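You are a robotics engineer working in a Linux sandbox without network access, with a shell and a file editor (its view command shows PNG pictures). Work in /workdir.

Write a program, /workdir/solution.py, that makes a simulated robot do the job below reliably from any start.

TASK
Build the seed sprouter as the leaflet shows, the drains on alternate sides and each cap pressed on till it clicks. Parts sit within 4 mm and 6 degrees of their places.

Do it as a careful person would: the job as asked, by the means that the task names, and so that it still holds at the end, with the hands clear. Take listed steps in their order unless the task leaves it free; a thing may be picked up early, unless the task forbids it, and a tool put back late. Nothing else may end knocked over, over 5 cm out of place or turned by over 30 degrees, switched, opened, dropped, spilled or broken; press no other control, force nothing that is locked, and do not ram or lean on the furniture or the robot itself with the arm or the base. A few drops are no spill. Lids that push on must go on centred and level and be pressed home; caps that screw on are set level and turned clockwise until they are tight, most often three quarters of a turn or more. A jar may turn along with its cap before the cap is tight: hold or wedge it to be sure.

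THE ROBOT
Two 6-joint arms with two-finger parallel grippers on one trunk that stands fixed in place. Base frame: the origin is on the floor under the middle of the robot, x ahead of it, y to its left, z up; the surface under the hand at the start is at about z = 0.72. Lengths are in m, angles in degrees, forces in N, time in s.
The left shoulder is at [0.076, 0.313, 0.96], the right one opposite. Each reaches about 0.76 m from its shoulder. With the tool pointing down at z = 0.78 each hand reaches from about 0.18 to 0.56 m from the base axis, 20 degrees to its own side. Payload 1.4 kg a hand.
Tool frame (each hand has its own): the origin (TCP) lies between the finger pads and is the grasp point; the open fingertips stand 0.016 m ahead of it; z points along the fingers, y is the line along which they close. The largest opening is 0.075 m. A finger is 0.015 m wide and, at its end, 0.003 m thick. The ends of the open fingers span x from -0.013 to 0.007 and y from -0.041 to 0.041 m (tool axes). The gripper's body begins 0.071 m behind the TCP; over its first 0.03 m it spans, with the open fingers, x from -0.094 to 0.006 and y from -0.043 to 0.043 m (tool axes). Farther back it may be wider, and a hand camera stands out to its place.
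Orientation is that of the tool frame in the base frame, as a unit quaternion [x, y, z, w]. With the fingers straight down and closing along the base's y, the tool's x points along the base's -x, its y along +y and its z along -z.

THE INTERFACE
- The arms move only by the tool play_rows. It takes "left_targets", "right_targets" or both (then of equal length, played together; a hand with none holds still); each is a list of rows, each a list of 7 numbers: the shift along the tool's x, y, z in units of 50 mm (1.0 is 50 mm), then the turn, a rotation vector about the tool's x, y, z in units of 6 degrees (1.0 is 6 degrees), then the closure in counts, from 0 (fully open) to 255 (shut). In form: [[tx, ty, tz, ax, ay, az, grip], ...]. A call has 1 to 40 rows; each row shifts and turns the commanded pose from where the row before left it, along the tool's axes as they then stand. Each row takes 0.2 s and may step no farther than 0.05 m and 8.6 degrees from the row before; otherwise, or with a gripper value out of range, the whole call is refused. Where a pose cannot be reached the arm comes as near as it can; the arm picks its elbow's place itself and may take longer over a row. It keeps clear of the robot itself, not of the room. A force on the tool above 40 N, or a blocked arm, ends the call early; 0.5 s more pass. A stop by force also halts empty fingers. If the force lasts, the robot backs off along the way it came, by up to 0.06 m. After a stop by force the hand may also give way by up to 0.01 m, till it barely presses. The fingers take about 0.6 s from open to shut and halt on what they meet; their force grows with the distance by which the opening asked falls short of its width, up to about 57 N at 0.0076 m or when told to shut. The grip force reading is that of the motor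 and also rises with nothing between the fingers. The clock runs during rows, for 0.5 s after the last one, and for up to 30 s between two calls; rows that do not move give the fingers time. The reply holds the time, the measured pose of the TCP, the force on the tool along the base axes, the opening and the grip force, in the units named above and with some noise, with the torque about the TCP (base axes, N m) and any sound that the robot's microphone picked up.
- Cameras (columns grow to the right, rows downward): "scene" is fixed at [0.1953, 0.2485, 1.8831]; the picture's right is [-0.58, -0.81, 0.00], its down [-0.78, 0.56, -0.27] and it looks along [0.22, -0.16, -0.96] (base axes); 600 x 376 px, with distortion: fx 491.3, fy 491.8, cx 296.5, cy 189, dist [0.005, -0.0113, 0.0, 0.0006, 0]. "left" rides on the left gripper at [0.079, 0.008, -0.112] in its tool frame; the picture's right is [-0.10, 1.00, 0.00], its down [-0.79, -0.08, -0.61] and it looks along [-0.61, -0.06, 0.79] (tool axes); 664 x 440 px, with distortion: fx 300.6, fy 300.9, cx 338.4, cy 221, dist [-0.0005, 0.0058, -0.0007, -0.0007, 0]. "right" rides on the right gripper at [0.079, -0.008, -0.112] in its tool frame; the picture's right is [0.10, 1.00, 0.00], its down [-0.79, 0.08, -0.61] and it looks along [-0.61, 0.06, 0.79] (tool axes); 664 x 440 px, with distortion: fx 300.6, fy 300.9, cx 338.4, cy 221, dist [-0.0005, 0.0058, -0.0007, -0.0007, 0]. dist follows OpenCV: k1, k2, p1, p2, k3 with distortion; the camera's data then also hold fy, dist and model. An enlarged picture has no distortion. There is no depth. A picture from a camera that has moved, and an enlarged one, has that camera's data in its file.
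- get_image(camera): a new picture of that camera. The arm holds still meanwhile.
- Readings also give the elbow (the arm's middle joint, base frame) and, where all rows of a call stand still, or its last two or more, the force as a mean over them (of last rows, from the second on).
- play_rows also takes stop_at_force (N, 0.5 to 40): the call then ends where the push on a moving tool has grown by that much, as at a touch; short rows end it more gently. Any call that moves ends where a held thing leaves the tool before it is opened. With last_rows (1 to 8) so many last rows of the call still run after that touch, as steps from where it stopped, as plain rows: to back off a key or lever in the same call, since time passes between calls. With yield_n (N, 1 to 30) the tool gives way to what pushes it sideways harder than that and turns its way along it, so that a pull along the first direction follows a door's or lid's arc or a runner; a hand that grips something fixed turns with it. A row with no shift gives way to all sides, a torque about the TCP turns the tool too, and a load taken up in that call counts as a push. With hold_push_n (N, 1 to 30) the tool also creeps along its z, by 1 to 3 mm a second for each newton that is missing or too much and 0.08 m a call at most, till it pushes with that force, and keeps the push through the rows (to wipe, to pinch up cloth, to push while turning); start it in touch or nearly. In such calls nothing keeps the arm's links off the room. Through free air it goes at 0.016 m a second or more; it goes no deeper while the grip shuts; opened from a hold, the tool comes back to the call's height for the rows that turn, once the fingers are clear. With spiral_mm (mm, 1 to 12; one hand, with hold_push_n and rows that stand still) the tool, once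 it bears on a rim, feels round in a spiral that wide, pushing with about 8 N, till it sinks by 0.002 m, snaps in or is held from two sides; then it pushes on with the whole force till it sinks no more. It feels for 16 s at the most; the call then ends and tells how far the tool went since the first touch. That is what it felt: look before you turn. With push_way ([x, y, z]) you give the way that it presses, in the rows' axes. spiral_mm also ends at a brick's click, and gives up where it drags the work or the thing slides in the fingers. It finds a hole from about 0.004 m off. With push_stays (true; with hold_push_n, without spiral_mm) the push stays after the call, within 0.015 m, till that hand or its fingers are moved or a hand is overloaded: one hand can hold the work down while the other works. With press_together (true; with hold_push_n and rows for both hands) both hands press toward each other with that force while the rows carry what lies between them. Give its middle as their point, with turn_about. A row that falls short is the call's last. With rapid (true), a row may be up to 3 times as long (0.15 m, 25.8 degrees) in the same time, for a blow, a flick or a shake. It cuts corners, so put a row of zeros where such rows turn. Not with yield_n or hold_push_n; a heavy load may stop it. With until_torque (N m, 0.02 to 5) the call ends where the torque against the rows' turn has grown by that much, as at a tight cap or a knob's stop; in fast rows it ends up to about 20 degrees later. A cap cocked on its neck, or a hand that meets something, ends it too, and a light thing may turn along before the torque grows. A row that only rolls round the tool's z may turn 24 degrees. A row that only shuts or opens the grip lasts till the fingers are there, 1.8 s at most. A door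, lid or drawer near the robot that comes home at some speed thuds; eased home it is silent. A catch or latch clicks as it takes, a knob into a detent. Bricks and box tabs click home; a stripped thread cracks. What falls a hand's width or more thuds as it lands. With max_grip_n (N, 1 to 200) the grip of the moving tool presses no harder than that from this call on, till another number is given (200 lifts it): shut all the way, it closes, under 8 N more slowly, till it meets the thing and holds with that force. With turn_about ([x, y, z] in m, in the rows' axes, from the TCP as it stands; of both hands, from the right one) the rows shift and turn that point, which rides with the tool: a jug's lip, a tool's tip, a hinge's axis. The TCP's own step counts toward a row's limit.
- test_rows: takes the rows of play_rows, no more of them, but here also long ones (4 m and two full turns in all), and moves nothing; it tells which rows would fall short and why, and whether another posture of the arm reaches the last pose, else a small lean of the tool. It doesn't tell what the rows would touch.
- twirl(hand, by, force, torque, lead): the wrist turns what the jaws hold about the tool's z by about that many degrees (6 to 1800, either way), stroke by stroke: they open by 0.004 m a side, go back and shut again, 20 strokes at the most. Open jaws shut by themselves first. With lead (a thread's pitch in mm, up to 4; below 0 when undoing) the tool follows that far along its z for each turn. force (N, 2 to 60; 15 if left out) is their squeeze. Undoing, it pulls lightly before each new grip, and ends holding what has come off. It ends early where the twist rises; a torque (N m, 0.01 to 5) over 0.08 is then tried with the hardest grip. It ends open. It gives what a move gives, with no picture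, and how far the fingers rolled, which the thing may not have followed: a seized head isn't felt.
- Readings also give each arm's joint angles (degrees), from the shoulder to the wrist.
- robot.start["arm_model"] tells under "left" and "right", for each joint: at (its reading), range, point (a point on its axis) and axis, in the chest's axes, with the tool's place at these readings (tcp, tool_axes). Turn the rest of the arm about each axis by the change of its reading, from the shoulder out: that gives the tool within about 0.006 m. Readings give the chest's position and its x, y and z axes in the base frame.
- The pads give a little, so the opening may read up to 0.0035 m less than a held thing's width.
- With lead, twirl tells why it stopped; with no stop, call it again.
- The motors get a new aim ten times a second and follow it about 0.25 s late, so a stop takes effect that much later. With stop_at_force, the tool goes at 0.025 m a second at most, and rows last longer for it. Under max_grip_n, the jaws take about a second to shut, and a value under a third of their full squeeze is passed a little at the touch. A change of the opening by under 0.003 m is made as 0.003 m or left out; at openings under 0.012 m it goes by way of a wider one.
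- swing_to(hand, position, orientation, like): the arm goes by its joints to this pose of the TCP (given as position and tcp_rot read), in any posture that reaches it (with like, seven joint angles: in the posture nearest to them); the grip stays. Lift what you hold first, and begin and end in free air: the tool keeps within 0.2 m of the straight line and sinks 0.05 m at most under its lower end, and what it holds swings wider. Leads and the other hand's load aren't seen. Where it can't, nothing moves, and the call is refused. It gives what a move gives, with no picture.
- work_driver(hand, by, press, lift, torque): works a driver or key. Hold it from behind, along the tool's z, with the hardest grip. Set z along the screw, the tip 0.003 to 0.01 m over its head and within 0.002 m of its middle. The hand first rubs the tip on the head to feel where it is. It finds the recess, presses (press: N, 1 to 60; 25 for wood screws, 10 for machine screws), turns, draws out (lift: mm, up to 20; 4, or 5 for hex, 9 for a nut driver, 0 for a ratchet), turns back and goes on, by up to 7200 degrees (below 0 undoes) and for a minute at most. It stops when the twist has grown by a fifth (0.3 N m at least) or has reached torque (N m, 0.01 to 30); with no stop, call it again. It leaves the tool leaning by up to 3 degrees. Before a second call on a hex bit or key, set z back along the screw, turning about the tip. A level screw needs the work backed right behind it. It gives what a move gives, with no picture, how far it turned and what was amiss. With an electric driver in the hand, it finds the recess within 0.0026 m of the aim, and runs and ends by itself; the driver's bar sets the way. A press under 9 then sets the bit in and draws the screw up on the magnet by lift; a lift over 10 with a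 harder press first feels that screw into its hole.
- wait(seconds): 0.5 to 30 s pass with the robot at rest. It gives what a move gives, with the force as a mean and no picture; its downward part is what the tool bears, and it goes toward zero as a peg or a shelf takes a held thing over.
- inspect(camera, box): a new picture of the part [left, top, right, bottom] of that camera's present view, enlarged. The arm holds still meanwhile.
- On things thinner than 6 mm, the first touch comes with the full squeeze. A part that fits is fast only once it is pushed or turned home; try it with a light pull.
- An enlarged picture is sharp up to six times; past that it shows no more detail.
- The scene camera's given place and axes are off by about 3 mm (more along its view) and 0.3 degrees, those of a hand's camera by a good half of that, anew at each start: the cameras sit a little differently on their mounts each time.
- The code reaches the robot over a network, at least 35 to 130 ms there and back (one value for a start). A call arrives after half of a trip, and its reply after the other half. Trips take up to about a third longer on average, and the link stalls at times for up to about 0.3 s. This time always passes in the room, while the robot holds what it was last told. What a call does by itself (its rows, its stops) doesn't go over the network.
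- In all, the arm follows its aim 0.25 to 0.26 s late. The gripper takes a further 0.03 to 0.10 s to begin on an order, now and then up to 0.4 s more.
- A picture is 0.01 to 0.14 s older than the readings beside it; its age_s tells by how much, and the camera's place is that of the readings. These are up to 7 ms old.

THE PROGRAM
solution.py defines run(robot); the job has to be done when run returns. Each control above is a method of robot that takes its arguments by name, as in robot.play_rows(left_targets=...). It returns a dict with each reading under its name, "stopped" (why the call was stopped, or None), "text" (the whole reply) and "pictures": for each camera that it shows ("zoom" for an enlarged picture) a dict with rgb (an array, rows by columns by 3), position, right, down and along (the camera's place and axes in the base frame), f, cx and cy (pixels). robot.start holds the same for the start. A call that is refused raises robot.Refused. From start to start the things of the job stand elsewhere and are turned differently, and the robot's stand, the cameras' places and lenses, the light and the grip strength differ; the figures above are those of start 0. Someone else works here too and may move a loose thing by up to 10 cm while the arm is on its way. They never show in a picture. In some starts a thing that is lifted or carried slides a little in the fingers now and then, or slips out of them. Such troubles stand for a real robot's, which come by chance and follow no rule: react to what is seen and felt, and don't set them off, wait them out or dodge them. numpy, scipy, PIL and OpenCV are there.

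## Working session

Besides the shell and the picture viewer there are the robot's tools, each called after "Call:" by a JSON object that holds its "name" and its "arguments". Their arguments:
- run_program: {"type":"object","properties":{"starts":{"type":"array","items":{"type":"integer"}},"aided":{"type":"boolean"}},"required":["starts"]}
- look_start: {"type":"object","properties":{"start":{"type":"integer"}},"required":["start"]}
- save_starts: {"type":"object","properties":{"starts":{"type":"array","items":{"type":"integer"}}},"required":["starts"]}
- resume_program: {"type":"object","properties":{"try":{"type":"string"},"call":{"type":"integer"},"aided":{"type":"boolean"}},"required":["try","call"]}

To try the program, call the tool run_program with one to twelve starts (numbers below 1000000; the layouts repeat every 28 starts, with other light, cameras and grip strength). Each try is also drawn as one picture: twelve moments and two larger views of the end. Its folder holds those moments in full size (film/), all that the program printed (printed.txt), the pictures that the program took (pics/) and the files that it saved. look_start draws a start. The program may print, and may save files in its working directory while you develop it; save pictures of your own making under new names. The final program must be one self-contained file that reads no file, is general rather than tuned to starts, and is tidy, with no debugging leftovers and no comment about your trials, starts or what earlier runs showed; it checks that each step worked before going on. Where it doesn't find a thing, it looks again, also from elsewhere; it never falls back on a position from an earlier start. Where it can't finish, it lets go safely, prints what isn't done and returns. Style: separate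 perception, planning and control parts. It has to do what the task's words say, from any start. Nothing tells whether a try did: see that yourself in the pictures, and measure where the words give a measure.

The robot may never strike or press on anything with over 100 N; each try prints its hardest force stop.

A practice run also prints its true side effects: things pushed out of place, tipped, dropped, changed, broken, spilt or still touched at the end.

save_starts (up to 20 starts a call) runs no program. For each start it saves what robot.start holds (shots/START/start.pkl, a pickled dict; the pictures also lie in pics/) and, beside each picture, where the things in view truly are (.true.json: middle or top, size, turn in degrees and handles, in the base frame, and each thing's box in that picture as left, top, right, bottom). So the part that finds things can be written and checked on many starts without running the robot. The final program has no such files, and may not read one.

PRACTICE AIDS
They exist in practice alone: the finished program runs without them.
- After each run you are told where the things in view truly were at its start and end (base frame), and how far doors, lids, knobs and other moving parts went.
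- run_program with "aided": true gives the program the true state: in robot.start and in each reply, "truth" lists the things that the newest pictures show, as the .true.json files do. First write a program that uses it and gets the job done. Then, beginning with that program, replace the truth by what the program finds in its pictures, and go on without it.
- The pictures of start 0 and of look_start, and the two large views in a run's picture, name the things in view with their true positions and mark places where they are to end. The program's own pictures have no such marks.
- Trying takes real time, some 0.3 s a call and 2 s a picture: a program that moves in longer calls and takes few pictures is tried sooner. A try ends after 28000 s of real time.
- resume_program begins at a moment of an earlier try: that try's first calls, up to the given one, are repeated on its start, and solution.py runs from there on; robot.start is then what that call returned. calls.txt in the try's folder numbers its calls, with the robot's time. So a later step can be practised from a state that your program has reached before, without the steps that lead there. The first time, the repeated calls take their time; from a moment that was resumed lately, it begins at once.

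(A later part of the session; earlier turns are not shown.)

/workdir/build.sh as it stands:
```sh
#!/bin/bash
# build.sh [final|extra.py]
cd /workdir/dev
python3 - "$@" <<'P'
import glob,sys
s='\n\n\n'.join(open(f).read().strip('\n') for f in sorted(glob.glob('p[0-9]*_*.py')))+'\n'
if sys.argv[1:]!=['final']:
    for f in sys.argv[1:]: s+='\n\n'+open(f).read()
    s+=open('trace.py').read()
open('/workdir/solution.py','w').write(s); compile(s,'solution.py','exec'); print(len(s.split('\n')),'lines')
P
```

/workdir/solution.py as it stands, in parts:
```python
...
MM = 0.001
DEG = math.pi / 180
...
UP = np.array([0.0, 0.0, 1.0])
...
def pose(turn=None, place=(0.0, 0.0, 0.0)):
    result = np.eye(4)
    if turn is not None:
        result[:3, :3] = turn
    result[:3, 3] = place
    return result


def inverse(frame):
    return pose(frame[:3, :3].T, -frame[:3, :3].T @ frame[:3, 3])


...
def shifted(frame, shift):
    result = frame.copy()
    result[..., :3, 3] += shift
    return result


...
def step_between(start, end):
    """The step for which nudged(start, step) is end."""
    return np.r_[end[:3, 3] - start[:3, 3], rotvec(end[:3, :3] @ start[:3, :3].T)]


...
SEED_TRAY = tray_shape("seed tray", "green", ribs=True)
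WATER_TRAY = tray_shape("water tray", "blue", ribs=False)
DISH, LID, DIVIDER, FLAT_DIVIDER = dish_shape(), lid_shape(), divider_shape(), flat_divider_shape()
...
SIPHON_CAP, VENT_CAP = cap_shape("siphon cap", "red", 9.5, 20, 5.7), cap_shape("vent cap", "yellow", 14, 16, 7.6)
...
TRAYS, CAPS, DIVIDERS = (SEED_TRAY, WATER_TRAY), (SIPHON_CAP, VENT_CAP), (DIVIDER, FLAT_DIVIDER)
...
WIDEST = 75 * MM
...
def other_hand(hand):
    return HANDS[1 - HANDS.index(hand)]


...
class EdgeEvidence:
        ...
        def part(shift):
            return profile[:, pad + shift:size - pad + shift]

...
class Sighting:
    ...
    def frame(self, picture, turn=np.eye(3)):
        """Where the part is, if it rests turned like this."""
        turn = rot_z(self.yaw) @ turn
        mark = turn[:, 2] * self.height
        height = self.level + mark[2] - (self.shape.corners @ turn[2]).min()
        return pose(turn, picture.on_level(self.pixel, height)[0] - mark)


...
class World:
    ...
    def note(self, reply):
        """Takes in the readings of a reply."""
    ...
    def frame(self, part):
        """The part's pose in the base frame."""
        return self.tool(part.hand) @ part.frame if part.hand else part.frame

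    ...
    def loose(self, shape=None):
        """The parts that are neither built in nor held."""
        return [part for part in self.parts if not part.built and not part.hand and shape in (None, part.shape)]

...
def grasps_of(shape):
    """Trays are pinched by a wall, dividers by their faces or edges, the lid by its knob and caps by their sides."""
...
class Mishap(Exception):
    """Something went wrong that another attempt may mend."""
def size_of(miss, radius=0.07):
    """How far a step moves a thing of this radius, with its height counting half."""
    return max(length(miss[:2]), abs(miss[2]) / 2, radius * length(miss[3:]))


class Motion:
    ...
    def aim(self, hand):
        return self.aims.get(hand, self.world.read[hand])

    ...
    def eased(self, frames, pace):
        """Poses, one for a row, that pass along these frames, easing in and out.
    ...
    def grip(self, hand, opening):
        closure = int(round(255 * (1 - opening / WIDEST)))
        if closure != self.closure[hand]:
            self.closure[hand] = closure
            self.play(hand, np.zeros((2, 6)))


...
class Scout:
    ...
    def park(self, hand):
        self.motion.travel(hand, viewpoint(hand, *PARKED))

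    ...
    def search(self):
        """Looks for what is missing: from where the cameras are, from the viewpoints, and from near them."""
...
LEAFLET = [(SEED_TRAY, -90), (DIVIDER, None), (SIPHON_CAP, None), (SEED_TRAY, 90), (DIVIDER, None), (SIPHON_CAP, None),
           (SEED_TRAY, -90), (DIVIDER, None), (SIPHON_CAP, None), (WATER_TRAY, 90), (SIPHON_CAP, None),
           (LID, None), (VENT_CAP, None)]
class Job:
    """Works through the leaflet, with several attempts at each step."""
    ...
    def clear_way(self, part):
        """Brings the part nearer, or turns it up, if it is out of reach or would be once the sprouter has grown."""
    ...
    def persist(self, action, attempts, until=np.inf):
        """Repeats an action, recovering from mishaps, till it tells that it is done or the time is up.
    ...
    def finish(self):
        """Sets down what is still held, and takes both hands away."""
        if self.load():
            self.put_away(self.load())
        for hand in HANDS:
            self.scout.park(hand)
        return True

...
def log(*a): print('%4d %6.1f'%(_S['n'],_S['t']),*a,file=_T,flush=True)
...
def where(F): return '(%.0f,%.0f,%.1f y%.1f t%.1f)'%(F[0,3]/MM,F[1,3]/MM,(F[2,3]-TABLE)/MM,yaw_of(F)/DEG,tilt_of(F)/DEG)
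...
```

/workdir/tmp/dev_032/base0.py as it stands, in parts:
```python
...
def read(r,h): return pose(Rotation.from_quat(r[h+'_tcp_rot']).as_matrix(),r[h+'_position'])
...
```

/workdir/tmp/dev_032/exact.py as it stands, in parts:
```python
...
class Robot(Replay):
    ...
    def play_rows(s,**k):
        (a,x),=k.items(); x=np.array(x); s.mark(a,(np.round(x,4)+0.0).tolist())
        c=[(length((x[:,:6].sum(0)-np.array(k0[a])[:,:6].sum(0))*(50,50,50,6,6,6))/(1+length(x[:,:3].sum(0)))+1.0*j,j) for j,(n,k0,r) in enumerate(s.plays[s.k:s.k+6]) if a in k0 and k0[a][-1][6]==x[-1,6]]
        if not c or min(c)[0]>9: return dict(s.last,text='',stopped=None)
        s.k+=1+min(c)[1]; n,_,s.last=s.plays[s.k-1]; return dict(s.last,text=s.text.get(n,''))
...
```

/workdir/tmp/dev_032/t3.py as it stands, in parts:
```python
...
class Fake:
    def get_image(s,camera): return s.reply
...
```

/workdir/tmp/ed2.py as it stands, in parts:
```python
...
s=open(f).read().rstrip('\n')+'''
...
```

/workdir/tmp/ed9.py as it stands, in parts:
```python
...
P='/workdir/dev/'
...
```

```bash
cd /workdir && cat dev/x_rec.py && sed -n 330,520p dev/p4_world.py
```

```text
def run(robot):
    job = Job(robot); w, H, M, P, S, E = job.world, job.handler, job.motion, job.planner, job.scout, job.eyes
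    rng = np.random.default_rng(int(abs(robot.start['pictures']['left']['rgb'].astype(int).sum()) % 100000))
    plan = {1: 1, 2: 1, 4: 1, 5: 1, 6: 1, 7: 1}
    over = H.carry_over
    def carry_over(part, seat):
        step = sum(p.built for p in w.parts) - any(p.built for p in w.parts)
        if seat.base and plan.get(step, 0):
            plan[step] -= 1; hand = part.hand
            S.park(other_hand(hand))
            route = P.route(hand, shifted(seat.frame, seat.entry * UP) @ inverse(part.frame))
            route = route and route[0]
            if route is not None and size_of(step_between(w.read[hand], route[-1])) > 0.05:
                aims = M.eased([M.aim(hand), *route], 1.0); k = int(len(aims) * rng.uniform(0.25, 0.75))
                frames = [M.aim(hand)] + list(aims); steps = [step_between(pose(), inverse(a) @ b) for a, b in zip(frames, frames[1:])][:k + 2]
                g = int(round(255 * (1 - (grasps_of(part.shape).width + 8 * MM) / WIDEST)))
                rows = [[float(v) for v in np.r_[s[:3] / (50 * MM), s[3:] / (6 * DEG)]] + [255 if i < k else g] for i, s in enumerate(steps)]
                w.note(robot.play_rows(**{hand + '_targets': rows})); M.closure[hand] = g
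                log('DROP', part.shape.name, where(w.frame(part)))
                M.grip(hand, 0.0)
                raise Mishap('emulated drop')
        over(part, seat)
    H.carry_over = carry_over
    LEAFLET[5:] = [(WATER_TRAY, -90), (LID, None), (VENT_CAP, None)]
    job.run()
    def close_up(self, camera, points, margin):
        """An enlarged picture round these points, as far as they are in view."""
        view = self.world.view(camera)
        size = np.array([view.width, view.height], float)
        pixels = view.project(points)
        pad = margin * view.focal[0] / length(points.mean(0) - view.eye)
        low, high = np.clip(pixels.min(0) - pad, 0, size), np.clip(pixels.max(0) + pad, 0, size)
        half = size / 2 * np.clip(((high - low) / size).max(), 1 / 6, 1)
        if half[0] > 0.45 * size[0]:
            return self.picture(camera)
        middle = np.clip((low + high) / 2, half, size - half)
        box = [int(round(value)) for value in np.r_[middle - half, middle + half]]
        return self.world.adopt(camera, self.robot.inspect(camera=camera, box=box)["pictures"]["zoom"])

    def fit(self, picture, part, slack=None, least=0.5):
        """Fits a known part. Tells whether it was there, or None if the picture leaves that open.

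        Slack is how far the part may have been displaced; it counts only if the picture speaks for it.
        With less than the least share of its main edges found, the part is not there.
        """
        world = self.world
        frame, others = world.frame(part), world.bodies(without=[part])
        fit = fit_widely(picture, part.shape, frame, 2 * world.seen_doubt(picture.camera, part), others)
        fewest = self.FEWEST if part.shape in CAPS else self.FEWEST_TO_MOVE
        if slack is not None and fit.seen >= fewest and fit.score < 0.9:
            slack = world.lengthwise(part, slack) if part.shape in DIVIDERS else slack
            wider = fit_widely(picture, part.shape, frame, 2 * world.seen_doubt(picture.camera, part, slack), others)
            if wider.seen >= fewest and wider.main >= self.SURE and wider.score > fit.score + 0.08:
                world.loosen(part, slack)
                fit = wider
        if fit.seen >= self.FEWEST and fit.main >= self.SURE:
            if not part.hand and wrong_end(picture, part.shape, fit.frame, others):
                return False
            world.absorb(picture, part, fit)
            return True
        barred = part.shape in CAPS and not part.hand and shown_share(picture, part.shape, frame, others) < 0.6
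        return None if fit.seen < fewest or fit.main >= least or barred else False

    def look(self, camera, part, slack=None, least=0.5):
        """Measures the part in an enlarged picture. Tells what fit tells."""
        world = self.world
        others = world.bodies(without=[part])
        points, _, kinds = visible_edges(world.view(camera), part.shape, world.frame(part), others)
        if (kinds == MAIN).sum() < self.FEWEST:
            return None
        sway = np.sqrt(np.diag(world.seen_doubt(camera, part, slack))[:3]).max()
        return self.fit(self.close_up(camera, points, 5 * MM + 2.5 * sway), part, slack, least)

    def compare(self, camera, part, base):
        """Measures a held part and the base under it in one picture, the better shown first.

        Tells what fit tells of each.
        """
        world, slacks = self.world, {part: slide(part), base: nudge(base)}
        corners = np.vstack([apply(world.frame(each), each.shape.corners) for each in slacks])
        picture = self.close_up(camera, corners, 8 * MM)
        shown = {each: shown_share(picture, each.shape, world.frame(each), world.bodies([each])) for each in slacks}
        found = {each: self.fit(picture, each, slacks[each]) for each in sorted(slacks, key=lambda each: -shown[each])}
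        return found[part], found[base]

    def follow(self, camera, top):
        """Seeks the stack's top part round its last place, and moves all built parts with it.

        Tells whether it was found.
        """
        world, picture = self.world, self.picture(camera)
        stack = [part for part in world.parts if part.built or part is top]
        height = FLOOR * MM if top.shape is LID else top.shape.size[2]
        for _, frame in TopView(picture, top.frame[2, 3] + height).rectangles(64 * MM, 64 * MM, 8):
            turn = wrap(yaw_of(frame) - yaw_of(top.frame), 90 * DEG)
            guess = upright(*frame[:2, 3], top.frame[2, 3], yaw_of(top.frame) + turn)
            fit = fit_edges(picture, top.shape, guess, spread(5 * MM, (DEG, DEG, 3 * DEG)), world.bodies(without=stack))
            if length((guess - top.frame)[:3, 3]) < 0.14 and fit.seen >= 60 and fit.main > 0.75 and fit.minor > 0.45:
                change = levelled(fit.frame, 0.0) @ inverse(levelled(top.frame, 0.0))
                for part in stack:
                    part.frame = change @ part.frame
                    world.loosen(part, nudge(part))
                return True
        return False

    def in_view(self, camera, part):
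        """Whether the camera should see enough of a standing part to tell if it is there."""
        return self._well_shown(self.world.view(camera), part.shape, part.frame, [part], 0.4)

    def scan(self, camera, wanted, fallen=False):
        """Looks over all that the camera shows for the wanted shapes. Adds what it finds, and gives those shapes.

        Known parts come first, since they tell where the camera truly is. Fallen parts may lie any
        way round, and on other parts.
        """
        world, view, found = self.world, self.world.view(camera), []
        known = [part for part in world.parts if part.shape not in CAPS
                 and self._well_shown(view, part.shape, world.frame(part), [part])]
        for part in sorted(known, key=lambda part: length(world.frame(part)[:3, 3] - view.eye))[:2]:
            self.look(camera, part)
        picture, levels = self.picture(camera), world.levels() if fallen else [TABLE]
        self.album.append(picture)
        masks, shapes = colour_masks(picture), {FLAT_DIVIDER if shape is DIVIDER else shape for shape in wanted}
        sightings = [Sighting(DIVIDER, picture.project(slot[:3, 3]), slot[2, 3], 0.0, yaw_of(slot))
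                     for slot in world.slots()]
        if FLAT_DIVIDER in shapes:
            trays = [part.frame for part in world.loose() + [world.summit()] if part and part.shape in TRAYS]
            sightings += streak_sightings(picture, masks, trays)
        sightings += rectangle_sightings(picture, masks, shapes, levels) + cap_sightings(picture, masks, shapes, levels)
        for sighting in sightings:
            shape = kind_of(sighting.shape)
            if found.count(shape) < wanted.count(shape) and self._confirm(picture, sighting, fallen):
                found.append(shape)
        return found

    def find_fixtures(self):
        """Finds the tall things round the parts in the last scans' pictures, so that the arms can keep clear."""
        world = self.world
        pictures, world.fixtures = [world.review(picture) for picture in self.album], []
        for shape, *search in FIXTURES:
            frame = find_fixture(pictures, shape, *search, world.bodies())
            world.fixtures += [(shape, frame)] * (frame is not None)

    def _well_shown(self, picture, shape, frame, without=(), share=0.62):
        way = frame[:3, 3] - picture.eye
        return -way[2] > 0.42 * length(way) and shown_share(picture, shape, frame, self.world.bodies(without)) > share

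    def _confirm(self, picture, sighting, fallen):
        """Checks a sighting, first in its own picture and then in an enlarged one, and adds the part."""
        world, shape, others = self.world, sighting.shape, self.world.bodies()
        picture.pose = world.camera_pose(picture.camera)
        guesses = [sighting.frame(picture)] + [sighting.frame(picture, turn) for turn in mishap_turns(shape) if fallen]
        place = guesses[0][:3, 3]
        unsure, ray = world.camera_doubt(picture.camera, place), (place - picture.eye) / (place - picture.eye)[2]
        known = self._taken(shape, guesses[0], math.sqrt(unsure[0, 0] + unsure[1, 1]))
        if known or not self._well_shown(picture, shape, guesses[0]):
            return False
        height_doubt = unsure[2, 2] + (sighting.level > TABLE) * (1.5 * MM) ** 2
        doubt = 2 * block_diag(np.outer(ray, ray) * height_doubt, unsure[3:5, 3:5], 0.0)
        doubt += spread((4 * MM, 4 * MM, 0.5 * MM), (0.2 * DEG, 0.2 * DEG, 3 * DEG))
        if shape not in CAPS:
            rough = self._best_fit(picture, shape, guesses, doubt, fallen)
            if not rough or rough.main < 0.45 + 0.15 * fallen:
                return False
            doubt += (tilt_of(rough.frame) > 2 * DEG) * self.ASKEW
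            guesses, doubt = [rough.frame], np.linalg.inv(0.03 * rough.information + np.linalg.inv(doubt))
        close = self.close_up(picture.camera, apply(guesses[0], shape.corners), 10 * MM)
        fit = self._best_fit(close, shape, guesses, doubt, fallen)
        if fit and shape in TRAYS:
            fit = fit_drain(close, shape, fit.frame, others)
        if not fit or not convincing(close, shape, fit, others, fallen):
            return False
        if fallen and (fit.frame[2, 3] > TABLE + 4 * MM or tilt_of(fit.frame) > 3 * DEG):
            part = world.add(shape, fit.frame, spread((60 * MM, 60 * MM, 4 * MM), (4 * DEG, 4 * DEG, 20 * DEG)))
        else:
            part = world.add(shape, levelled(fit.frame, TABLE), on_table(shape, 60 * MM, 20 * DEG))
        world.absorb(close, part, fit)
        return True

    def _best_fit(self, picture, shape, guesses, doubt, fallen):
        """The best fit from these guesses that leaves the part in a possible place, or None.

        Later guesses have to fit clearly better.
        """
        best, bound, fitter, others = None, 0.0, fit_widely if shape in DIVIDERS else fit_edges, self.world.bodies()
        for index, guess in enumerate(guesses):
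            if bound >= 0.93 or fallen and not self._rests(shape, guess, 8 * MM):
                continue
            wide = doubt + bool(index) * (spread(MM, (0, 0, 10 * DEG)) if shape in CAPS else self.ASKEW)
            fit = fitter(picture, shape, guess, wide, others)
            score = fit.score + 0.07 * (not index)
            if score > bound and not self._taken(shape, fit.frame) and not wrong_end(picture, shape, fit.frame, others):
                if not fallen or self._rests(shape, fit.frame, 3 * MM):
                    best, bound = fit, score
        return best

    def _taken(self, shape, frame, doubt=0.0):
        """Whether a known part of the same kind or size is at this place."""
        for other, other_frame in self.world.bodies():
            apart = apply(other_frame, other.middle) - apply(frame, shape.middle)
            alike = other is shape or min(other.size[:2].min(), shape.size[:2].min()) > 100 * MM
            across = 0.3 * (shape.size[0] + other.size[0]) + (2 * doubt if other is shape else 0)
            over = max(0.3 * (shape.size[2] + other.size[2]), 8 * MM)
            if alike and abs(apart[2]) < over and length(apart[:2]) < across:
                return True
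        return False

    def _rests(self, shape, frame, leeway):
        """Whether a part could rest there, give or take the leeway: something bears it, and it goes through nothing."""
        if shape is DIVIDER:
            return tilt_of(frame) < 16 * DEG
        bodies = self.world.bodies()
        heights = np.linspace(leeway + 2 * MM, -leeway - 2 * MM - shape.points[:, 2].min(), 8)
        touches = gaps(apply(frame, shape.points) + heights[:, None, None] * UP, bodies) < 1.5 * MM
        core = shape.middle + (shape.points - shape.middle) * np.clip(1 - 4 * leeway / shape.size, 0.3, 1)
        return (touches.any(0) & ~touches[0]).any() and gaps(apply(frame, core) + leeway * UP, bodies).min() > 0
```

```bash
cd /workdir && cat dev/p5_plan.py
```

```text
# ======================================================================================
# Planning
# ======================================================================================

PICK_HEIGHTS = np.array([0, 30, 70]) * MM
# Plans that cost more than this are not tried.
DEAREST = 14.0
# Leans and rolls at which the shut fingertips bear on a level face with their rubber, or hook over a cap's far edge.
DRAG_STANCES = dict.fromkeys((LID, FLAT_DIVIDER), list(itertools.product((30, 38, 45, 52), (-110, -90, 90, 110))))
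DRAG_STANCES.update(dict.fromkeys(CAPS, list(itertools.product((54, 58, 62, 66, 70), (-90, 90)))))
# Grasps that cost this much hold by the very tips, and serve only to bring a part nearer or to turn it up.
FRAIL = 5.0
# Tilts (degrees) at which a toppled cap may be set down. From the first three it rights itself.
CAP_TILTS = (0, 14, 28, 90, 115, 180)


def raised(frame, heights):
    """The frame, or array of frames, at each of these heights over its place."""
    return np.stack([shifted(frame, height * UP) for height in heights])


def pads_at(point, heading, lean):
    """The tool pose that has the middle of the pads at this point (mm and degrees)."""
    return tool_pose(np.array(point) * MM, heading * DEG, lean * DEG) @ pose(None, -PADS)


def catches(tools, opening, bodies):
    """Whether, at each of these poses, one of the bodies lies between the fingers."""
    jaws = np.array([(0, y, z * MM) for y in np.arange(-opening / 2, opening / 2, 2 * MM) for z in (0, 8, 15)])
    return gaps(apply(tools, jaws), bodies, table=False).min(-1) < 0


def tips_at(point, heading, lean, roll):
    """The tool pose that has the lowest place of the shut fingertips at this point (lean and roll in degrees)."""
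    tool = tool_pose(point, heading, lean * DEG) @ pose(rot_z(roll * DEG))
    heights = FINGERTIPS @ tool[2, :3]
    return tool @ pose(None, -FINGERTIPS[heights < heights.min() + 1.5 * MM].mean(0))


def drag_spots(part, way):
    """Where the fingertips may bear on a part to draw it this way, the best place first."""
    middle, outline = apply(part.frame, part.shape.middle), apply(part.frame, part.shape.points)
    top = np.r_[middle[:2], outline[:, 2].max()]
    if part.shape in CAPS:
        far_edge = top - MM * UP - ((middle - outline) @ way).max() * way
        return [far_edge - beyond * MM * way for beyond in (3, 1.5, -1.5, -4.5)]
    if part.shape is LID:
        corners = apply(part.frame, [(x * 46 * MM, y * 46 * MM, FLOOR * MM) for x in (-1, 1) for y in (-1, 1)])
        return [corners[np.argmax(corners @ way)]]
    return [top - 4 * MM * way]


class Grasps:
    """The ways to hold a shape. Tools holds poses in the part's frame, by grasp and by turn of symmetry."""

    def __init__(self, shape, width, ways):
        self.width = width * MM
        self.approach, self.release = self.width + 15 * MM, max(self.width + 8 * MM, 14 * MM)
        self.turns = np.array([pose(rot_z(turn)) for turn in np.arange(0, 359 * DEG, shape.period or 15 * DEG)])
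        self.tools = self.turns[None] @ np.array([tool for tool, _ in ways])[:, None]
        self.costs = np.array([cost for _, cost in ways])


@functools.lru_cache(maxsize=None)
def grasps_of(shape):
    """Trays are pinched by a wall, dividers by their faces or edges, the lid by its knob and caps by their sides."""
    leans = (0, 10, 20, 30, 38, 45, 49, 52, 55)
    if shape in TRAYS:
        stances = ((0, 30), (10, 30), (20, 30), (30, 30), (36, 31), (40, 33), (43, 35), (47, 35))
        return Grasps(shape, 3, [(pose(rot_z(side * DEG)) @ pads_at((offset, 63.5, height), heading, lean),
                                  (lean / 40) ** 2 + (offset / 45) ** 2)
                                 for side in (0, 90, 180, 270) for heading in (0, 180)
                                 for offset in (-45, -38, -22, 0, 22, 38, 45) for lean, height in stances])
    if shape is DIVIDER:
        return Grasps(shape, 3, [(pads_at((0, offset, 17), 90, lean), (lean / 35) ** 2 + (offset / 25) ** 2)
                                 for offset in range(-33, 34, 11) for lean in leans])
    if shape is FLAT_DIVIDER:
        return Grasps(shape, 22, [(tips_at((0, offset * MM, 3 * MM), 90 * DEG, lean, 0),
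                                   (lean / 25) ** 2 + ((abs(offset) - 36) / 25) ** 2)
                                  for offset in range(-48, 49, 12) for lean in leans[:5]])
    if shape is LID:
        return Grasps(shape, 32, [(pads_at((0, 0, 24.5), heading, lean), (lean / 45) ** 2)
                                  for heading in range(0, 90, 10) for lean in leans + (58,)])
    height = 15 if shape is SIPHON_CAP else 13
    ways = [(pads_at((0, 0, height), 0, lean), (lean / 30) ** 2) for lean in leans]
    ways += [(pads_at((-short, 0, height + 1), 0, lean), FRAIL + short / 3)
             for short in (2.5, 5) for lean in (53, 55, 56.5)]
    ways += [(tool_pose(shape.middle, 0, lean * DEG) @ pose(None, (0, 0, -11.5 * MM)), FRAIL + 2)
             for lean in range(-180, 180, 10)]
    return Grasps(shape, shape.size[0] / MM, ways)


class Seat:
    """Where a part is to go: a pose on a base part, or on the table when there is no base.

    Gates are the heights over the seat just before the part meets an edge that it has to pass, from
    the top down. At the entry's height it is free.
    """

    def __init__(self, base, offset, gates, entry):
        self.base, self.offset, self.gates, self.entry = base, offset, gates, entry
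        self.heights = np.array([0.0, gates[-1], entry, max(entry, 45 * MM)])

    @property
    def frame(self):
        return self.base.frame @ self.offset if self.base else self.offset

    def moved(self, change):
        return Seat(self.base, self.offset @ change, self.gates, self.entry)


def table_seat(frame):
    return Seat(None, frame, [6 * MM], PICK_HEIGHTS[-1])


def seat_on(base, shape, side):
    """The seat of a shape on this base. For a tray, side is the bearing of its drain in degrees."""
    if shape is DIVIDER:
        return Seat(base, upright(0, 0, FLOOR * MM), [35 * MM, 25.5 * MM], 60 * MM)
    if shape is SIPHON_CAP:
        return Seat(base, upright(DRAIN * MM, 0, FLOOR * MM), [16 * MM], 55 * MM)
    if shape is VENT_CAP:
        return Seat(base, upright(0, 0, 30 * MM), [13.5 * MM], 38 * MM)
    turn = 0 if side is None else 90 * round(wrap(side * DEG - yaw_of(base.frame)) / (90 * DEG))
    return Seat(base, upright(0, 0, base.shape.size[2] - FOOT * MM, turn * DEG), [11 * MM], 35 * MM)


class Source:
    """Where a part can be had: a known part itself, or a divider at an offset from it.

    The rest is what stays behind.
    """

    def __init__(self, part, offset=None, rest=None):
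        self.part, self.rest = part, rest
        self.shape, self.offset = (part.shape, pose()) if offset is None else (DIVIDER, offset)


class Carry:
    """One hand takes a part with a grasp (the tool in the part's frame) and brings it to a seat."""

    def __init__(self, cost, hand, grasp, seat):
        self.cost, self.hand, self.grasp, self.seat = cost, hand, grasp, seat


class Planner:
    """Chooses grasps, lookouts and routes. It keeps the arms over the ground that the parts stood on."""

    def __init__(self, world):
        self.world = world
        self.ground = np.array([(x, y) for x in (-0.2, 0.3) for y in (-0.45, 0.45)])
        self.fence = None
        self.reconsider(0)

    def reconsider(self, setbacks):
        """After setbacks, postures get extra costs at random, so that other ones are tried."""
        self.setbacks, self.whim = setbacks, np.random.default_rng(setbacks).normal(0, 2, 6)

    def mark_ground(self):
        """Adds the parts' present places to the ground that is known to be free of tall things."""
        corners = [apply(part.frame, part.shape.corners)[:, :2] for part in self.world.loose()]
        self.ground = np.vstack([self.ground] + corners)
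        self.fence = ConvexHull(self.ground).equations

    def overhang(self, points):
        """How far beyond the known ground the points are."""
        if self.fence is None:
            return np.zeros(points.shape[:-1])
        return (points[..., :2] @ self.fence[:, :2].T + self.fence[:, 2]).max(-1)

    def cloud(self, hand, joints, opening, load=None, stride=1):
        """For each posture the points that cover arm, gripper and load, and the room each needs."""
        points, room = (values[::stride] for values in gripper_cloud(round(opening, 3)))
        if load:
            outline = apply(load.frame, load.shape.points[load.shape.kinds != RING][::3])
            points, room = np.vstack([points, outline]), np.r_[room, np.zeros(len(outline))]
        balls, points = self.world.links_at(hand, joints), apply(self.world.tools_at(hand, joints), points)
        return np.concatenate([points, balls], 1), np.r_[room, np.full(balls.shape[1], LINK_RADIUS)]

    def arm_gaps(self, hand, joints):
        """A function that gives the distance of points from this arm in any of these postures."""
        points, room = self.cloud(hand, joints, self.world.opening[hand], self.world.held(hand), stride=3)
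        trees = [(cKDTree(points[:, chosen].reshape(-1, 3)), radius)
                 for chosen, radius in ((room < LINK_RADIUS, 8 * MM), (room >= LINK_RADIUS, 1.4 * LINK_RADIUS))]
        return lambda places: np.min([tree.query(places, distance_upper_bound=0.22)[0] - radius
                                      for tree, radius in trees], 0)

    def clearance(self, hand):
        """How far the arm and its load are from the table and the parts."""
        world, load = self.world, self.world.held(hand)
        points, room = self.cloud(hand, world.joints(hand)[None], world.opening[hand], load, stride=3)
        return (gaps(points, world.bodies(without=[load])) - room).min()

    def strain(self, hand, tools, heights=(0.0,)):
        """The cost of the postures for each tool pose raised by these heights; infinite out of reach."""
        joints = self.world.joints_for(hand, raised(tools, heights))
        slack = ARMS[hand].slack(joints).min(0) / DEG
        cost = 2 * np.maximum(1 - slack / 22, 0) ** 2 + (joints[0, ..., 5] / 2.2) ** 2 + (joints[0, ..., 4] / 1.2) ** 2
        cost += 0.4 * min(self.setbacks, 3) * (1 + np.sin(joints[0] @ self.whim))
        return np.where(slack > 2, cost, np.inf)

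    def risk(self, hand, tool, heights, opening, bodies, least=1.2 * MM):
        """The cost of how near the hand comes to things on its way straight down to this pose.

        The fingers may come near to things and graze the table; the gripper's bulk and the arm need more room.
        """
        points, room = self.cloud(hand, self.world.joints_for(hand, raised(tool, heights)), opening)
        gap = gaps(points, bodies + [(STAND, pose())], table=False) - room
        floor = (points[..., 2] - room).min() - TABLE
        beyond = max((self.overhang(points) + room).max() - 10 * MM, 0)
        if gap.min() < least or floor < -MM or beyond > 70 * MM:
            return np.inf
        nearest, bulk = min(gap.min(), floor), gap[:, room > 0].min()
        return 4 * math.exp(-nearest / (3 * MM)) + 7 * math.exp(-bulk / (7 * MM)) + (beyond / (30 * MM)) ** 2

    def _safest(self, hand, tools, strains, heights, opening, bodies, bound):
        """Of these tool poses the one of least strain and risk, as cost and index."""
        best = (np.inf, None)
        for index in np.argsort(strains):
            if strains[index] >= min(bound, best[0]):
                break
            cost = strains[index] + self.risk(hand, tools[index], heights, opening, bodies)
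            if cost < best[0]:
                best = (cost, index)
        return best

    def carry(self, shape, start, seat, bodies, bound=np.inf, hands=HANDS):
        """The best single carry from start to the seat, or None. Bodies are the other parts."""
        grasps, best = grasps_of(shape), None
        picks, places = start @ grasps.tools, seat.frame @ grasps.tools
        for hand in hands:
            taking, leaving = self.strain(hand, picks, PICK_HEIGHTS), self.strain(hand, places, seat.heights)
            least = np.where(bool(seat.base) & (grasps.costs >= FRAIL), np.inf,
                             grasps.costs + taking.min(1) + leaving.min(1))
            for way in np.argsort(least):
                if least[way] >= bound:
                    break
                strains = np.where(catches(picks[way], grasps.approach, bodies), np.inf, taking[way])
                cost, pick = self._safest(hand, picks[way], strains, PICK_HEIGHTS, grasps.approach,
                                          bodies + [(shape, start)], bound - least[way] + taking[way].min())
                if pick is None:
                    continue
                cost += grasps.costs[way]
                more, place = self._safest(hand, places[way], leaving[way], seat.heights, grasps.release,
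                                           bodies + [(shape, seat.frame)], bound - cost)
                if cost + more < bound:
                    bound, turn = cost + more, grasps.turns[place] @ grasps.turns[pick].T
                    best = Carry(bound, hand, grasps.tools[way, pick], seat.moved(turn))
        return best

    def placing(self, part, seats):
        """Of these seats, turned in any way that suits the held part, the one that its hand reaches best; or None."""
        grasps, bodies = grasps_of(part.shape), self.world.bodies(without=[part])
        seats = [seat.moved(turn) for seat in seats for turn in grasps.turns]
        tools = [seat.frame @ inverse(part.frame) for seat in seats]
        strains = [self.strain(part.hand, tool, seat.heights) for seat, tool in zip(seats, tools)]
        best, bound = None, np.inf
        for index in np.argsort(strains):
            if strains[index] >= bound:
                break
            seat = seats[index]
            cost = strains[index] + self.risk(part.hand, tools[index], seat.heights, grasps.release, bodies, -2 * MM)
            if cost < bound:
                best, bound = seat, cost
        return best

    def rests(self, shape, near, bodies, tilt=0):
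        """Seats on free places of the table. A tilt (degrees) is toward an arm or away from it."""
        seats = []
        for x, y, _ in self.free_spots(shape, near, bodies):
            bearing = math.atan2(y - math.copysign(ARMS["left"].base[1], y), x - ARMS["left"].base[0])
            for yaw in (bearing, bearing + math.pi) if tilt else np.arange(0, shape.period or DEG, 45 * DEG):
                seats.append(table_seat(rested(shape, rot_z(yaw) @ rot_y(tilt * DEG), (x, y, TABLE))))
        return seats

    def resting(self, part):
        """The best place on the table for a held part, as upright as it can be; or None."""
        bodies, near = self.world.bodies(without=[part]), self.world.frame(part)[:3, 3]
        seats = (self.placing(part, self.rests(part.shape, near, bodies, tilt))
                 for tilt in CAP_TILTS if part.shape in CAPS or not tilt)
        return next(filter(None, seats), None)

    def free_spots(self, shape, near, bodies):
        """A few places on the table, well within reach, with room for the part whichever way it is turned."""
        grid = np.array([(x, y, TABLE + 15 * MM)
                         for x in np.arange(0.28, 0.64, 0.02) for y in np.arange(-0.4, 0.56, 0.02)])
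        radius = length(shape.size[:2]) / 2
        room = np.min([other.distance(apply(inverse(frame), grid)) - (45 * MM if other in (DISH, *CAPS) else 30 * MM)
                       for other, frame in bodies], 0)
        grid = grid[(room > radius - 15 * MM * (shape not in CAPS)) & (self.overhang(grid) < -radius)]
        reach = np.min([np.linalg.norm(grid[:, :2] - arm.base[:2], axis=1) for arm in ARMS.values()], 0)
        spots = []
        for spot in grid[np.argsort(np.abs(reach - 0.38) + 0.2 * np.linalg.norm(grid - near, axis=1))]:
            if len(spots) < 4 and all(length(spot - other) > 0.09 for other in spots):
                spots.append(spot)
        return spots

    def relay(self, shape, start, seat, bodies, bound=np.inf):
        """The first carry of the best way that sets the part down on the table once, or None."""
        best, detour = None, 2.5
        for rest in self.rests(shape, start[:3, 3], bodies):
            second = self.carry(shape, rest.frame, seat, bodies, bound - detour)
            first = second and self.carry(shape, start, rest, bodies, bound - detour - second.cost)
            if first:
                first.cost = bound = first.cost + second.cost + detour
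                best = first
        return best

    def sources(self, shape):
        """Where a part of this shape can be had. One that was left badly seated on the stack comes first."""
        found = [Source(part) for part in self.world.loose(shape)]
        if shape is DIVIDER and not found:
            found = [Source(part, upright(slot * MM, 0, 8 * MM),
                            holder_shape(tuple(other for other in part.shape.slots if other != slot)))
                     for part in self.world.loose() if part.shape in HOLDERS for slot in part.shape.slots]
        return [source for source in found if source.part.frame[2, 3] > TABLE + 25 * MM] or found

    def fetch(self, shape, seat):
        """The best source for the seat, and the carry that takes the part there or to a halfway rest; or twice None."""
        for part in self.world.loose(FLAT_DIVIDER) if shape is DIVIDER else ():
            if carry := self.rescue(part, []):
                return Source(part), carry
        best, bound = (None, None), DEAREST
        for plan in (self.carry,) if shape is DIVIDER else (self.carry, self.relay):
            for source in self.sources(shape):
                bodies = self.world.bodies(without=[source.part])
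                if source.rest:
                    bodies.append((source.rest, source.part.frame))
                carry = plan(shape, source.part.frame @ source.offset, seat, bodies, bound)
                if carry:
                    best, bound = (source, carry), carry.cost
        return best

    def within_reach(self, shape, frame, bodies):
        """Whether a hand could take a part that stands there, among these bodies."""
        grasps = grasps_of(shape)
        picks = (frame @ grasps.tools[grasps.costs < FRAIL]).reshape(-1, 4, 4)
        bodies = bodies + [(shape, frame)]
        for hand in HANDS:
            strains = self.strain(hand, picks, PICK_HEIGHTS)
            if any(self.risk(hand, picks[index], PICK_HEIGHTS, grasps.approach, bodies) < 3
                   for index in np.argsort(strains)[:np.isfinite(strains).sum()]):
                return True
        return False

    def rescue(self, part, later, shunned=()):
        """The best carry of the part to a place on the table where the later bodies won't bar it; or None.

        The place is also clear of the shunned bodies.
        """
        bodies, best = self.world.bodies(without=[part]), None
        for tilt in CAP_TILTS[:-1] if toppled(part.frame) else (0,):
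            for rest in () if best else self.rests(part.shape, part.frame[:3, 3], bodies + list(shunned), tilt):
                if self.within_reach(part.shape, levelled(rest.frame, TABLE), later):
                    bound = best.cost if best else DEAREST + 2 * FRAIL
                    best = self.carry(part.shape, part.frame, rest, bodies, bound) or best
        return best

    def meeting(self, part, seat):
        """How a divider that is held by its edges gets into the other hand by its faces, and so to the seat.

        Gives the pose of the giving tool, and the source and the carry of the taking one; or None.
        """
        world, giver, taker = self.world, part.hand, other_hand(part.hand)
        places = itertools.product((0.3, 0.38, 0.46), (-0.1, 0.0, 0.1), (0.9, 0.97))
        offers = [(upright(*place, yaw * DEG), edge)
                  for place in places for yaw in range(0, 360, 30) for edge in ON_EDGE]
        tools = np.array([frame @ inverse(part.frame @ edge) for frame, edge in offers])
        strains, bodies = self.strain(giver, tools), world.bodies(without=[part])
        best, bound = None, DEAREST
        for index in np.argsort(strains)[:60]:
            (frame, edge), tool = offers[index], tools[index]
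            cost = strains[index] + self.risk(giver, tool, (0.0,), world.opening[giver], bodies, 30 * MM)
            others = bodies + [gripper_body(tool, world.opening[giver])]
            if carry := cost < bound and self.carry(DIVIDER, frame, seat, others, bound - cost, [taker]):
                joints = world.joints_for(taker, raised(frame @ carry.grasp, PICK_HEIGHTS))
                points, room = self.cloud(taker, joints, 0.0, stride=4)
                between = self.arm_gaps(giver, world.joints_for(giver, tool[None]))(points) - 1.4 * room
                cost += carry.cost + 6 * max(1 - between[:, room > 0].min() / (60 * MM), 0) ** 2
                if cost < bound:
                    best, bound = (tool, Source(part, edge), carry), cost
        return best

    def drag(self, part, later):
        """The best way to draw a part within reach by pressing on it with the fingertips, as a carry; or None."""
        bodies, best, bound = self.world.bodies(without=[part]), None, DEAREST
        outline = apply(part.frame, part.shape.points)
        for hand, aside, distance in itertools.product(HANDS, (0, -25, 25, -50, 50), (45 * MM, 70 * MM, 95 * MM)):
            bearing = math.atan2(*(part.frame[:3, 3] - ARMS[hand].base)[1::-1])
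            way = -rot_z(bearing + aside * DEG)[:, 0]
            room = gaps(outline + np.linspace(0.2, 1.1, 10)[:, None, None] * distance * way, bodies, table=False).min()
            stances = list(itertools.product(enumerate(drag_spots(part, way)), DRAG_STANCES[part.shape]))
            tools = np.array([tips_at(spot, bearing, lean, roll) for (_, spot), (lean, roll) in stances])
            costs = self.strain(hand, tools, PICK_HEIGHTS)
            costs += [0.7 * rank ** 2 + (lean / 40) ** 2 for (rank, _), (lean, _) in stances]
            costs += (aside / 40) ** 2 + distance / (50 * MM) + 4 * math.exp(-room / (10 * MM))
            free = room > min(4 * MM, gaps(outline, bodies, table=False).min())
            end = levelled(shifted(part.frame, (distance - 10 * MM) * way), TABLE)
            if free and costs.min() < bound and self.within_reach(part.shape, end, later):
                for tool, cost in zip(tools[costs < bound], costs[costs < bound]):
                    cost += max(self.risk(hand, shifted(tool, share * distance * way), PICK_HEIGHTS, 0.0, bodies)
                                for share in (0, 0.5, 1))
                    if cost < bound:
                        seat = table_seat(shifted(part.frame, distance * way))
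                        best, bound = Carry(cost, hand, inverse(part.frame) @ tool, seat), cost
        return best

    def lookout(self, hand, part, seat):
        """A pose from which this hand's camera watches the other hand bring the part to its seat, or None."""
        world, worker = self.world, part.hand
        frames = raised(seat.frame, seat.heights)
        tools = frames @ inverse(part.frame)
        apart = self.arm_gaps(worker, np.vstack([world.joints_for(worker, tools), world.joints(worker)]))
        target = frames[1, :3, 3] + part.shape.middle / 2
        bearing = math.atan2(*(target - ARMS[hand].base)[1::-1])
        along = (tools[1] @ world.mount(worker))[:3, 3] - target
        along = math.atan2(along[1], along[0])
        poses, costs = [], []
        choices = range(-75, 76, 15), (32, 42, 52, 62), (0.23, 0.28, 0.33, 0.39), (-26, 0, 26), (10, 22)
        for side, slope, distance, turn, above in itertools.product(*choices):
            heading = bearing + side * DEG
            tool = tool_pose(target, heading + turn * DEG, (52 - slope + above) * DEG)
            sight = rot_z(heading) @ rot_y(slope * DEG)[:, 0]
            poses.append(shifted(tool, -distance * sight - tool[:3, :3] @ world.mount(hand)[:3, 3]))
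            costs.append(8 * (distance - 0.23) + ((slope - 46) / 22) ** 2
                         + math.cos(heading - along) ** 2 * (part.shape not in TRAYS))
        poses = np.array(poses)
        costs = np.array(costs) + self.strain(hand, poses)
        bodies, best, bound = world.bodies(without=[part]), None, np.inf
        for index in np.argsort(costs):
            if costs[index] >= bound:
                break
            points, room = self.cloud(hand, world.joints_for(hand, poses[index][None]), 0.0, stride=4)
            between = (apart(points) - 1.4 * room).min()
            if between < 18 * MM or (self.overhang(points) + room).max() > 30 * MM \
                    or (gaps(points, bodies + [(STAND, pose())]) - room).min() < 35 * MM:
                continue
            view = world.mask(world.lens[hand].moved(poses[index] @ world.mount(hand)),
                              {hand: poses[index], worker: tools[1]})
            cost = costs[index] + 4 * (1 - shown_share(view, part.shape, frames[1], bodies))
            cost += 3 * (1 - shown_share(view, seat.base.shape, seat.base.frame))
            if part.shape in CAPS:
                cost += 2.5 * max(1 - shown_share(view, DISH, world.dish().frame, bodies) / 0.3, 0)
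            cost += (3 + 3 * self.setbacks) * max(1 - between / (70 * MM), 0) ** 2
            if cost < bound and self.route(hand, poses[index]) is not None:
                best, bound = poses[index], cost
        return best

    def route(self, hand, tool):
        """Readings that lead the tool, with what it holds, through free air to this pose, and the gap at each; or None.

        Where an end is tight, the gap should widen with the distance from it.
        """
        world, arm, other = self.world, ARMS[hand], other_hand(hand)
        load, start, goal = world.held(hand), world.joints(hand), world.joints_for(hand, tool)
        bodies = world.bodies(without=[load, world.held(other)]) + [(STAND, pose())]
        apart = self.arm_gaps(other, world.joints(other)[None])

        def leg(first, last):
            return np.linspace(first, last, 2 + int(np.abs(last - first).max() / (3 * DEG)))

        def measure(joints):
            points, room = self.cloud(hand, joints, world.opening[hand], load, stride=4)
            gap = np.minimum(gaps(points, bodies), apart(points) - 5 * MM) - room
            return points[:, ::20], gap.min(-1), (self.overhang(points) + room).max()

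        def lack(first, last):
            points, gap, beyond = measure(leg(first, last))
            remoteness = np.linalg.norm(points[:, None] - end_points, axis=-1).mean(-1)
            wanted = np.minimum((end_gaps - 2 * MM + 0.3 * remoteness).min(-1), 25 * MM)
            if gap.min() < min(end_gaps.min() - 5 * MM, 2 * MM):
                return np.inf
            return max((wanted - gap).max(), 0.3 * (beyond - max(end_overhang, 0) - 12 * MM), 0.0)

        def detours(joints):
            rises = [(0, back, fold, -back - fold, 0, 0)
                     for back in (-7, -15, -26, -40, -58) for fold in (-15, 0, 15, 35)]
            vias = np.clip(joints + np.array(rises) * DEG, arm.LOW + 3 * DEG, arm.HIGH - 3 * DEG)
            return [(via, lack(joints, via)) for via in (joints, *vias)]

        end_points, end_gaps, end_overhang = measure(np.stack([start, goal]))
        if end_gaps[1] < 0:
            return None
        ways = [(0, 0, start, goal)]
        if lack(start, goal):
            direct = length(goal - start)
            ways = [(length(a - start) + length(b - a) + length(goal - b) - direct, max(lack_a, lack_b), a, b)
                    for (a, lack_a), (b, lack_b) in itertools.product(detours(start), detours(goal))]
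        best, bound = None, 12.0
        for extra, lacking, a, b in sorted(ways, key=lambda way: way[0] + 400 * way[1]):
            if extra + 400 * lacking >= bound:
                break
            cost = extra + 400 * max(lacking, lack(a, b))
            if cost < bound:
                best, bound = np.vstack([leg(start, a), leg(a, b), leg(b, goal)]), cost
        return None if best is None else (arm.chain(best)[0], measure(best)[1])
```

```bash
cd /workdir && grep -E "DRAG|FORGET|ADD siphon" runs/032_start108/trace.txt | cut -c1-140 | head -20; sed -n '84,100p' runs/032_start108/calls.txt | cut -c1-150
cat > dev/x_rec2.py <<'P'
def run(robot):
    if len(robot.start.get('pictures', {})) < 3:
        start = dict(robot.wait(seconds=0.5)); start['pictures'] = {c: robot.get_image(camera=c)['pictures'][c] for c in ('left', 'right', 'scene')}
        robot.start = start
        LEAFLET[:] = [(SEED_TRAY, -90)]
        job = Job(robot); job.run()
        job.persist(lambda: job.scout.search() or [job.clear_way(p) for p in job.world.loose()] and False, 3)
        log('CAPS', [where(p.frame) for p in job.world.parts if p.shape in CAPS], job.scout.missing)
        job.finish(); robot.get_image(camera='scene')
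        return
    job = Job(robot); w, H, M, P, S, E = job.world, job.handler, job.motion, job.planner, job.scout, job.eyes
    rng = np.random.default_rng(int(abs(robot.start['pictures']['left']['rgb'].astype(int).sum()) % 100000))
    plan = {int(rng.choice([1, 2, 3, 3, 1])): 1, int(rng.choice([4, 5, 6, 7, 8, 8])): 1}
    log('PLAN', plan)
    over = H.carry_over
    def carry_over(part, seat):
        step = sum(p.built for p in w.parts) - any(p.built for p in w.parts)
        if seat.base and plan.get(step, 0):
            plan[step] -= 1; hand = part.hand
            S.park(other_hand(hand))
            route = P.route(hand, shifted(seat.frame, seat.entry * UP) @ inverse(part.frame))
            route = route and route[0]
            if route is not None and size_of(step_between(w.read[hand], route[-1])) > 0.05:
                aims = M.eased([M.aim(hand), *route], 1.0); k = int(len(aims) * rng.uniform(0.1, 0.8))
                frames = [M.aim(hand)] + list(aims); steps = [step_between(pose(), inverse(a) @ b) for a, b in zip(frames, frames[1:])][:k + 2][:40]
                g = int(round(255 * (1 - (grasps_of(part.shape).width + 8 * MM) / WIDEST)))
                rows = [[float(v) for v in np.r_[s[:3] / (50 * MM), s[3:] / (6 * DEG)]] + [255 if i < len(steps) - 2 else g] for i, s in enumerate(steps)]
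                w.note(robot.play_rows(**{hand + '_targets': rows})); M.closure[hand] = g
                log('DROP', part.shape.name, where(w.frame(part)))
                M.grip(hand, 0.0)
                raise Mishap('emulated drop')
        over(part, seat)
    H.carry_over = carry_over
    LEAFLET[6:] = [(WATER_TRAY, -90), (LID, None), (VENT_CAP, None)]
    Job.PATIENCE = 1300.0
    job.run()
P
./build.sh x_rec2.py && python3 -c "exec(open('solution.py').read()); print('ok')"
```

```text
  12   10.8 ADD siphon cap (297,159,0.0 y-0.0 t0.0) 
  19   14.9 ADD siphon cap (585,445,0.0 y-0.0 t0.0) 
  20   14.9 ADD siphon cap (715,600,0.0 y-0.0 t0.0) 
  29   24.0 ADD siphon cap (652,243,0.0 y0.0 t0.0) 
  61   49.0 DRAG siphon cap (714,598,-0.0 y-0.0 t0.0) left lean 66 cost 6.3 to (673,579,-0.0 y-0.0 t0.0)
  71   70.7 FORGET siphon cap (714,598,-0.0 y-0.0 t0.0)
  73   70.7 ADD siphon cap (717,600,0.0 y0.0 t0.0) 
 109  110.1 DRAG siphon cap (718,601,0.0 y0.0 t0.0) left lean 66 cost 7.4 to (648,601,0.0 y0.0 t0.0)
 121  133.9 FORGET siphon cap (719,601,-0.0 y0.0 t0.0)
 123  133.9 ADD siphon cap (717,603,9.2 y-160.2 t89.4) 
 195  216.3 DRAG siphon cap (716,603,9.3 y-159.9 t88.6) left lean 23 cost 5.7 to (675,584,9.3 y-159.9 t88.6)
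 208  246.6 FORGET siphon cap (717,602,9.1 y-159.8 t87.7)
 210  246.6 ADD siphon cap (692,593,0.0 y0.0 t0.0) 
 257  302.4 DRAG siphon cap (692,594,0.0 y0.0 t0.0) left lean 58 cost 4.1 to (652,575,0.0 y0.0 t0.0)
 269  326.7 FORGET siphon cap (692,593,0.0 y0.0 t0.0)
 271  326.7 ADD siphon cap (650,573,0.0 y0.0 t0.0) 
84 83.7 s inspect
85 85.1 s play_rows
86 87.2 s play_rows
87 87.3 s inspect
88 89.5 s play_rows
89 89.5 s inspect
90 94.9 s play_rows
91 95.0 s inspect
92 95.2 s inspect
93 97.0 s play_rows
94 97.1 s inspect
95 98.9 s play_rows
96 100.7 s play_rows
97 100.7 s inspect
98 102.7 s play_rows
99 102.8 s inspect
100 104.0 s play_rows
2874 lines
ok
```

Call:
{"name": "resume_program", "arguments": {"try": "032_start108", "call": 270}}

```text
start 108: the program ran to its end; ended at 2568 s after 2634 calls; force stops 0; side effects: none; picture: runs/035_start108/film.png
truly, at the start (base frame, m): green seed tray middle [0.544, 0.267, 0.741], turned -74.0 degrees; white tray divider middle [0.457, -0.2, 0.739], turned -99.0 degrees; green seed tray middle [0.338, 0.403, 0.741], turned -125.0 degrees; white tray divider middle [0.451, -0.24, 0.739], turned -99.0 degrees; green seed tray middle [0.317, 0.647, 0.741], turned 0.0 degrees; white tray divider middle [0.445, -0.279, 0.739], turned -99.0 degrees; blue water tray middle [0.452, -0.065, 0.741], turned 85.0 degrees; sprouter lid middle [0.683, -0.166, 0.74], turned -130.0 degrees; red siphon cap middle [0.714, 0.6, 0.73], turned 91.0 degrees; red siphon cap middle [0.584, 0.444, 0.73], turned -30.0 degrees; red siphon cap middle [0.651, 0.243, 0.73], turned -88.0 degrees; red siphon cap middle [0.296, 0.158, 0.73], turned 8.0 degrees; yellow vent cap middle [0.508, 0.533, 0.728], turned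 -116.0 degrees; white drip dish middle [0.472, 0.1, 0.743], turned -90.0 degrees; divider holder middle [0.451, -0.24, 0.728], turned -99.0 degrees; froth sieve middle [0.447, -0.4, 0.734], turned -90.0 degrees
truly, at the end (base frame, m): green seed tray middle [0.472, 0.1, 0.78], turned -90.0 degrees; white tray divider middle [0.457, -0.2, 0.739], turned -99.0 degrees; green seed tray middle [0.338, 0.403, 0.741], turned -125.0 degrees; white tray divider middle [0.451, -0.24, 0.739], turned -99.0 degrees; green seed tray middle [0.317, 0.647, 0.741], turned 0.0 degrees; white tray divider middle [0.473, 0.1, 0.781], turned -90.0 degrees; blue water tray middle [0.452, -0.065, 0.741], turned 85.0 degrees; sprouter lid middle [0.683, -0.166, 0.74], turned -130.0 degrees; red siphon cap middle [0.648, 0.572, 0.73], turned 135.0 degrees; red siphon cap middle [0.584, 0.444, 0.73], turned -30.0 degrees; red siphon cap middle [0.651, 0.243, 0.73], turned -88.0 degrees; red siphon cap middle [0.472, 0.067, 0.78], turned 8.0 degrees; yellow vent cap middle [0.508, 0.533, 0.728], turned -116.0 degrees; froth sieve middle [0.447, -0.4, 0.734], turned -90.0 degrees; divider holder middle [0.451, -0.24, 0.728], turned -99.0 degrees; juicer lid middle [0.472, -0.532, 0.768], turned 90.0 degrees
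the dish is not found
the dish is not found
the dish is not found
the dish is not found
the dish is not found
the dish is not found
the dish is not found
the dish is not found
the dish is not found
the dish is not found
the dish is not found
the dish is not found
the dish is not found
the dish is not found
Not done: seed tray
the dish is not found
the dish is not found
the dish is not found
```

```bash
cd /workdir; grep -E "ADD|SURVEY|CAPS|FORGET|END cpu" runs/035_start108/trace.txt | cut -c1-200 | head -40
```

```text
  14  339.4 ADD seed tray (460,116,0.0 y-90.7 t0.0) 
  80  373.1 ADD lid (688,-147,0.0 y50.9 t0.0) 
  81  373.1 ADD divider holder (452,-235,0.0 y82.9 t0.0) 
  82  373.1 ADD seed tray (322,403,0.0 y-123.6 t0.0) 
  90  379.2 ADD water tray (449,-68,0.0 y84.7 t0.0) 
  91  379.2 ADD vent cap (505,527,0.0 y0.0 t0.0) 
  92  379.2 ADD siphon cap (646,237,0.0 y-0.0 t0.0) 
  93  379.2 ADD siphon cap (580,437,0.0 y0.0 t0.0) 
 106  388.9 SURVEY missing ['drip dish', 'seed tray', 'siphon cap', 'siphon cap'] errors [array([-0.2,  2.2,  1.5, -6.6, -1.2, -0.4]), array([-0. ,  1. ,  0. ,  1.8, -0.2,  1.5])]
 198  463.1 ADD seed tray (462,99,26.9 y-90.2 t0.4) 
 221  484.6 ADD siphon cap (646,569,18.6 y47.0 t179.9) 
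 317  533.5 ADD siphon cap (633,560,18.5 y131.2 t180.0) 
2632 2559.8 CAPS ['(507,525,-0.0 y0.0 t0.0)', '(649,240,-0.0 y-0.0 t0.0)', '(582,438,-0.0 y0.0 t0.0)', '(650,574,17.1 y8.7 t179.6)', '(635,557,17.3 y107.6 t178.5)'] [<<run_path>.Shape object at 0x7f46
2634 2567.6 END cpu 1082
```

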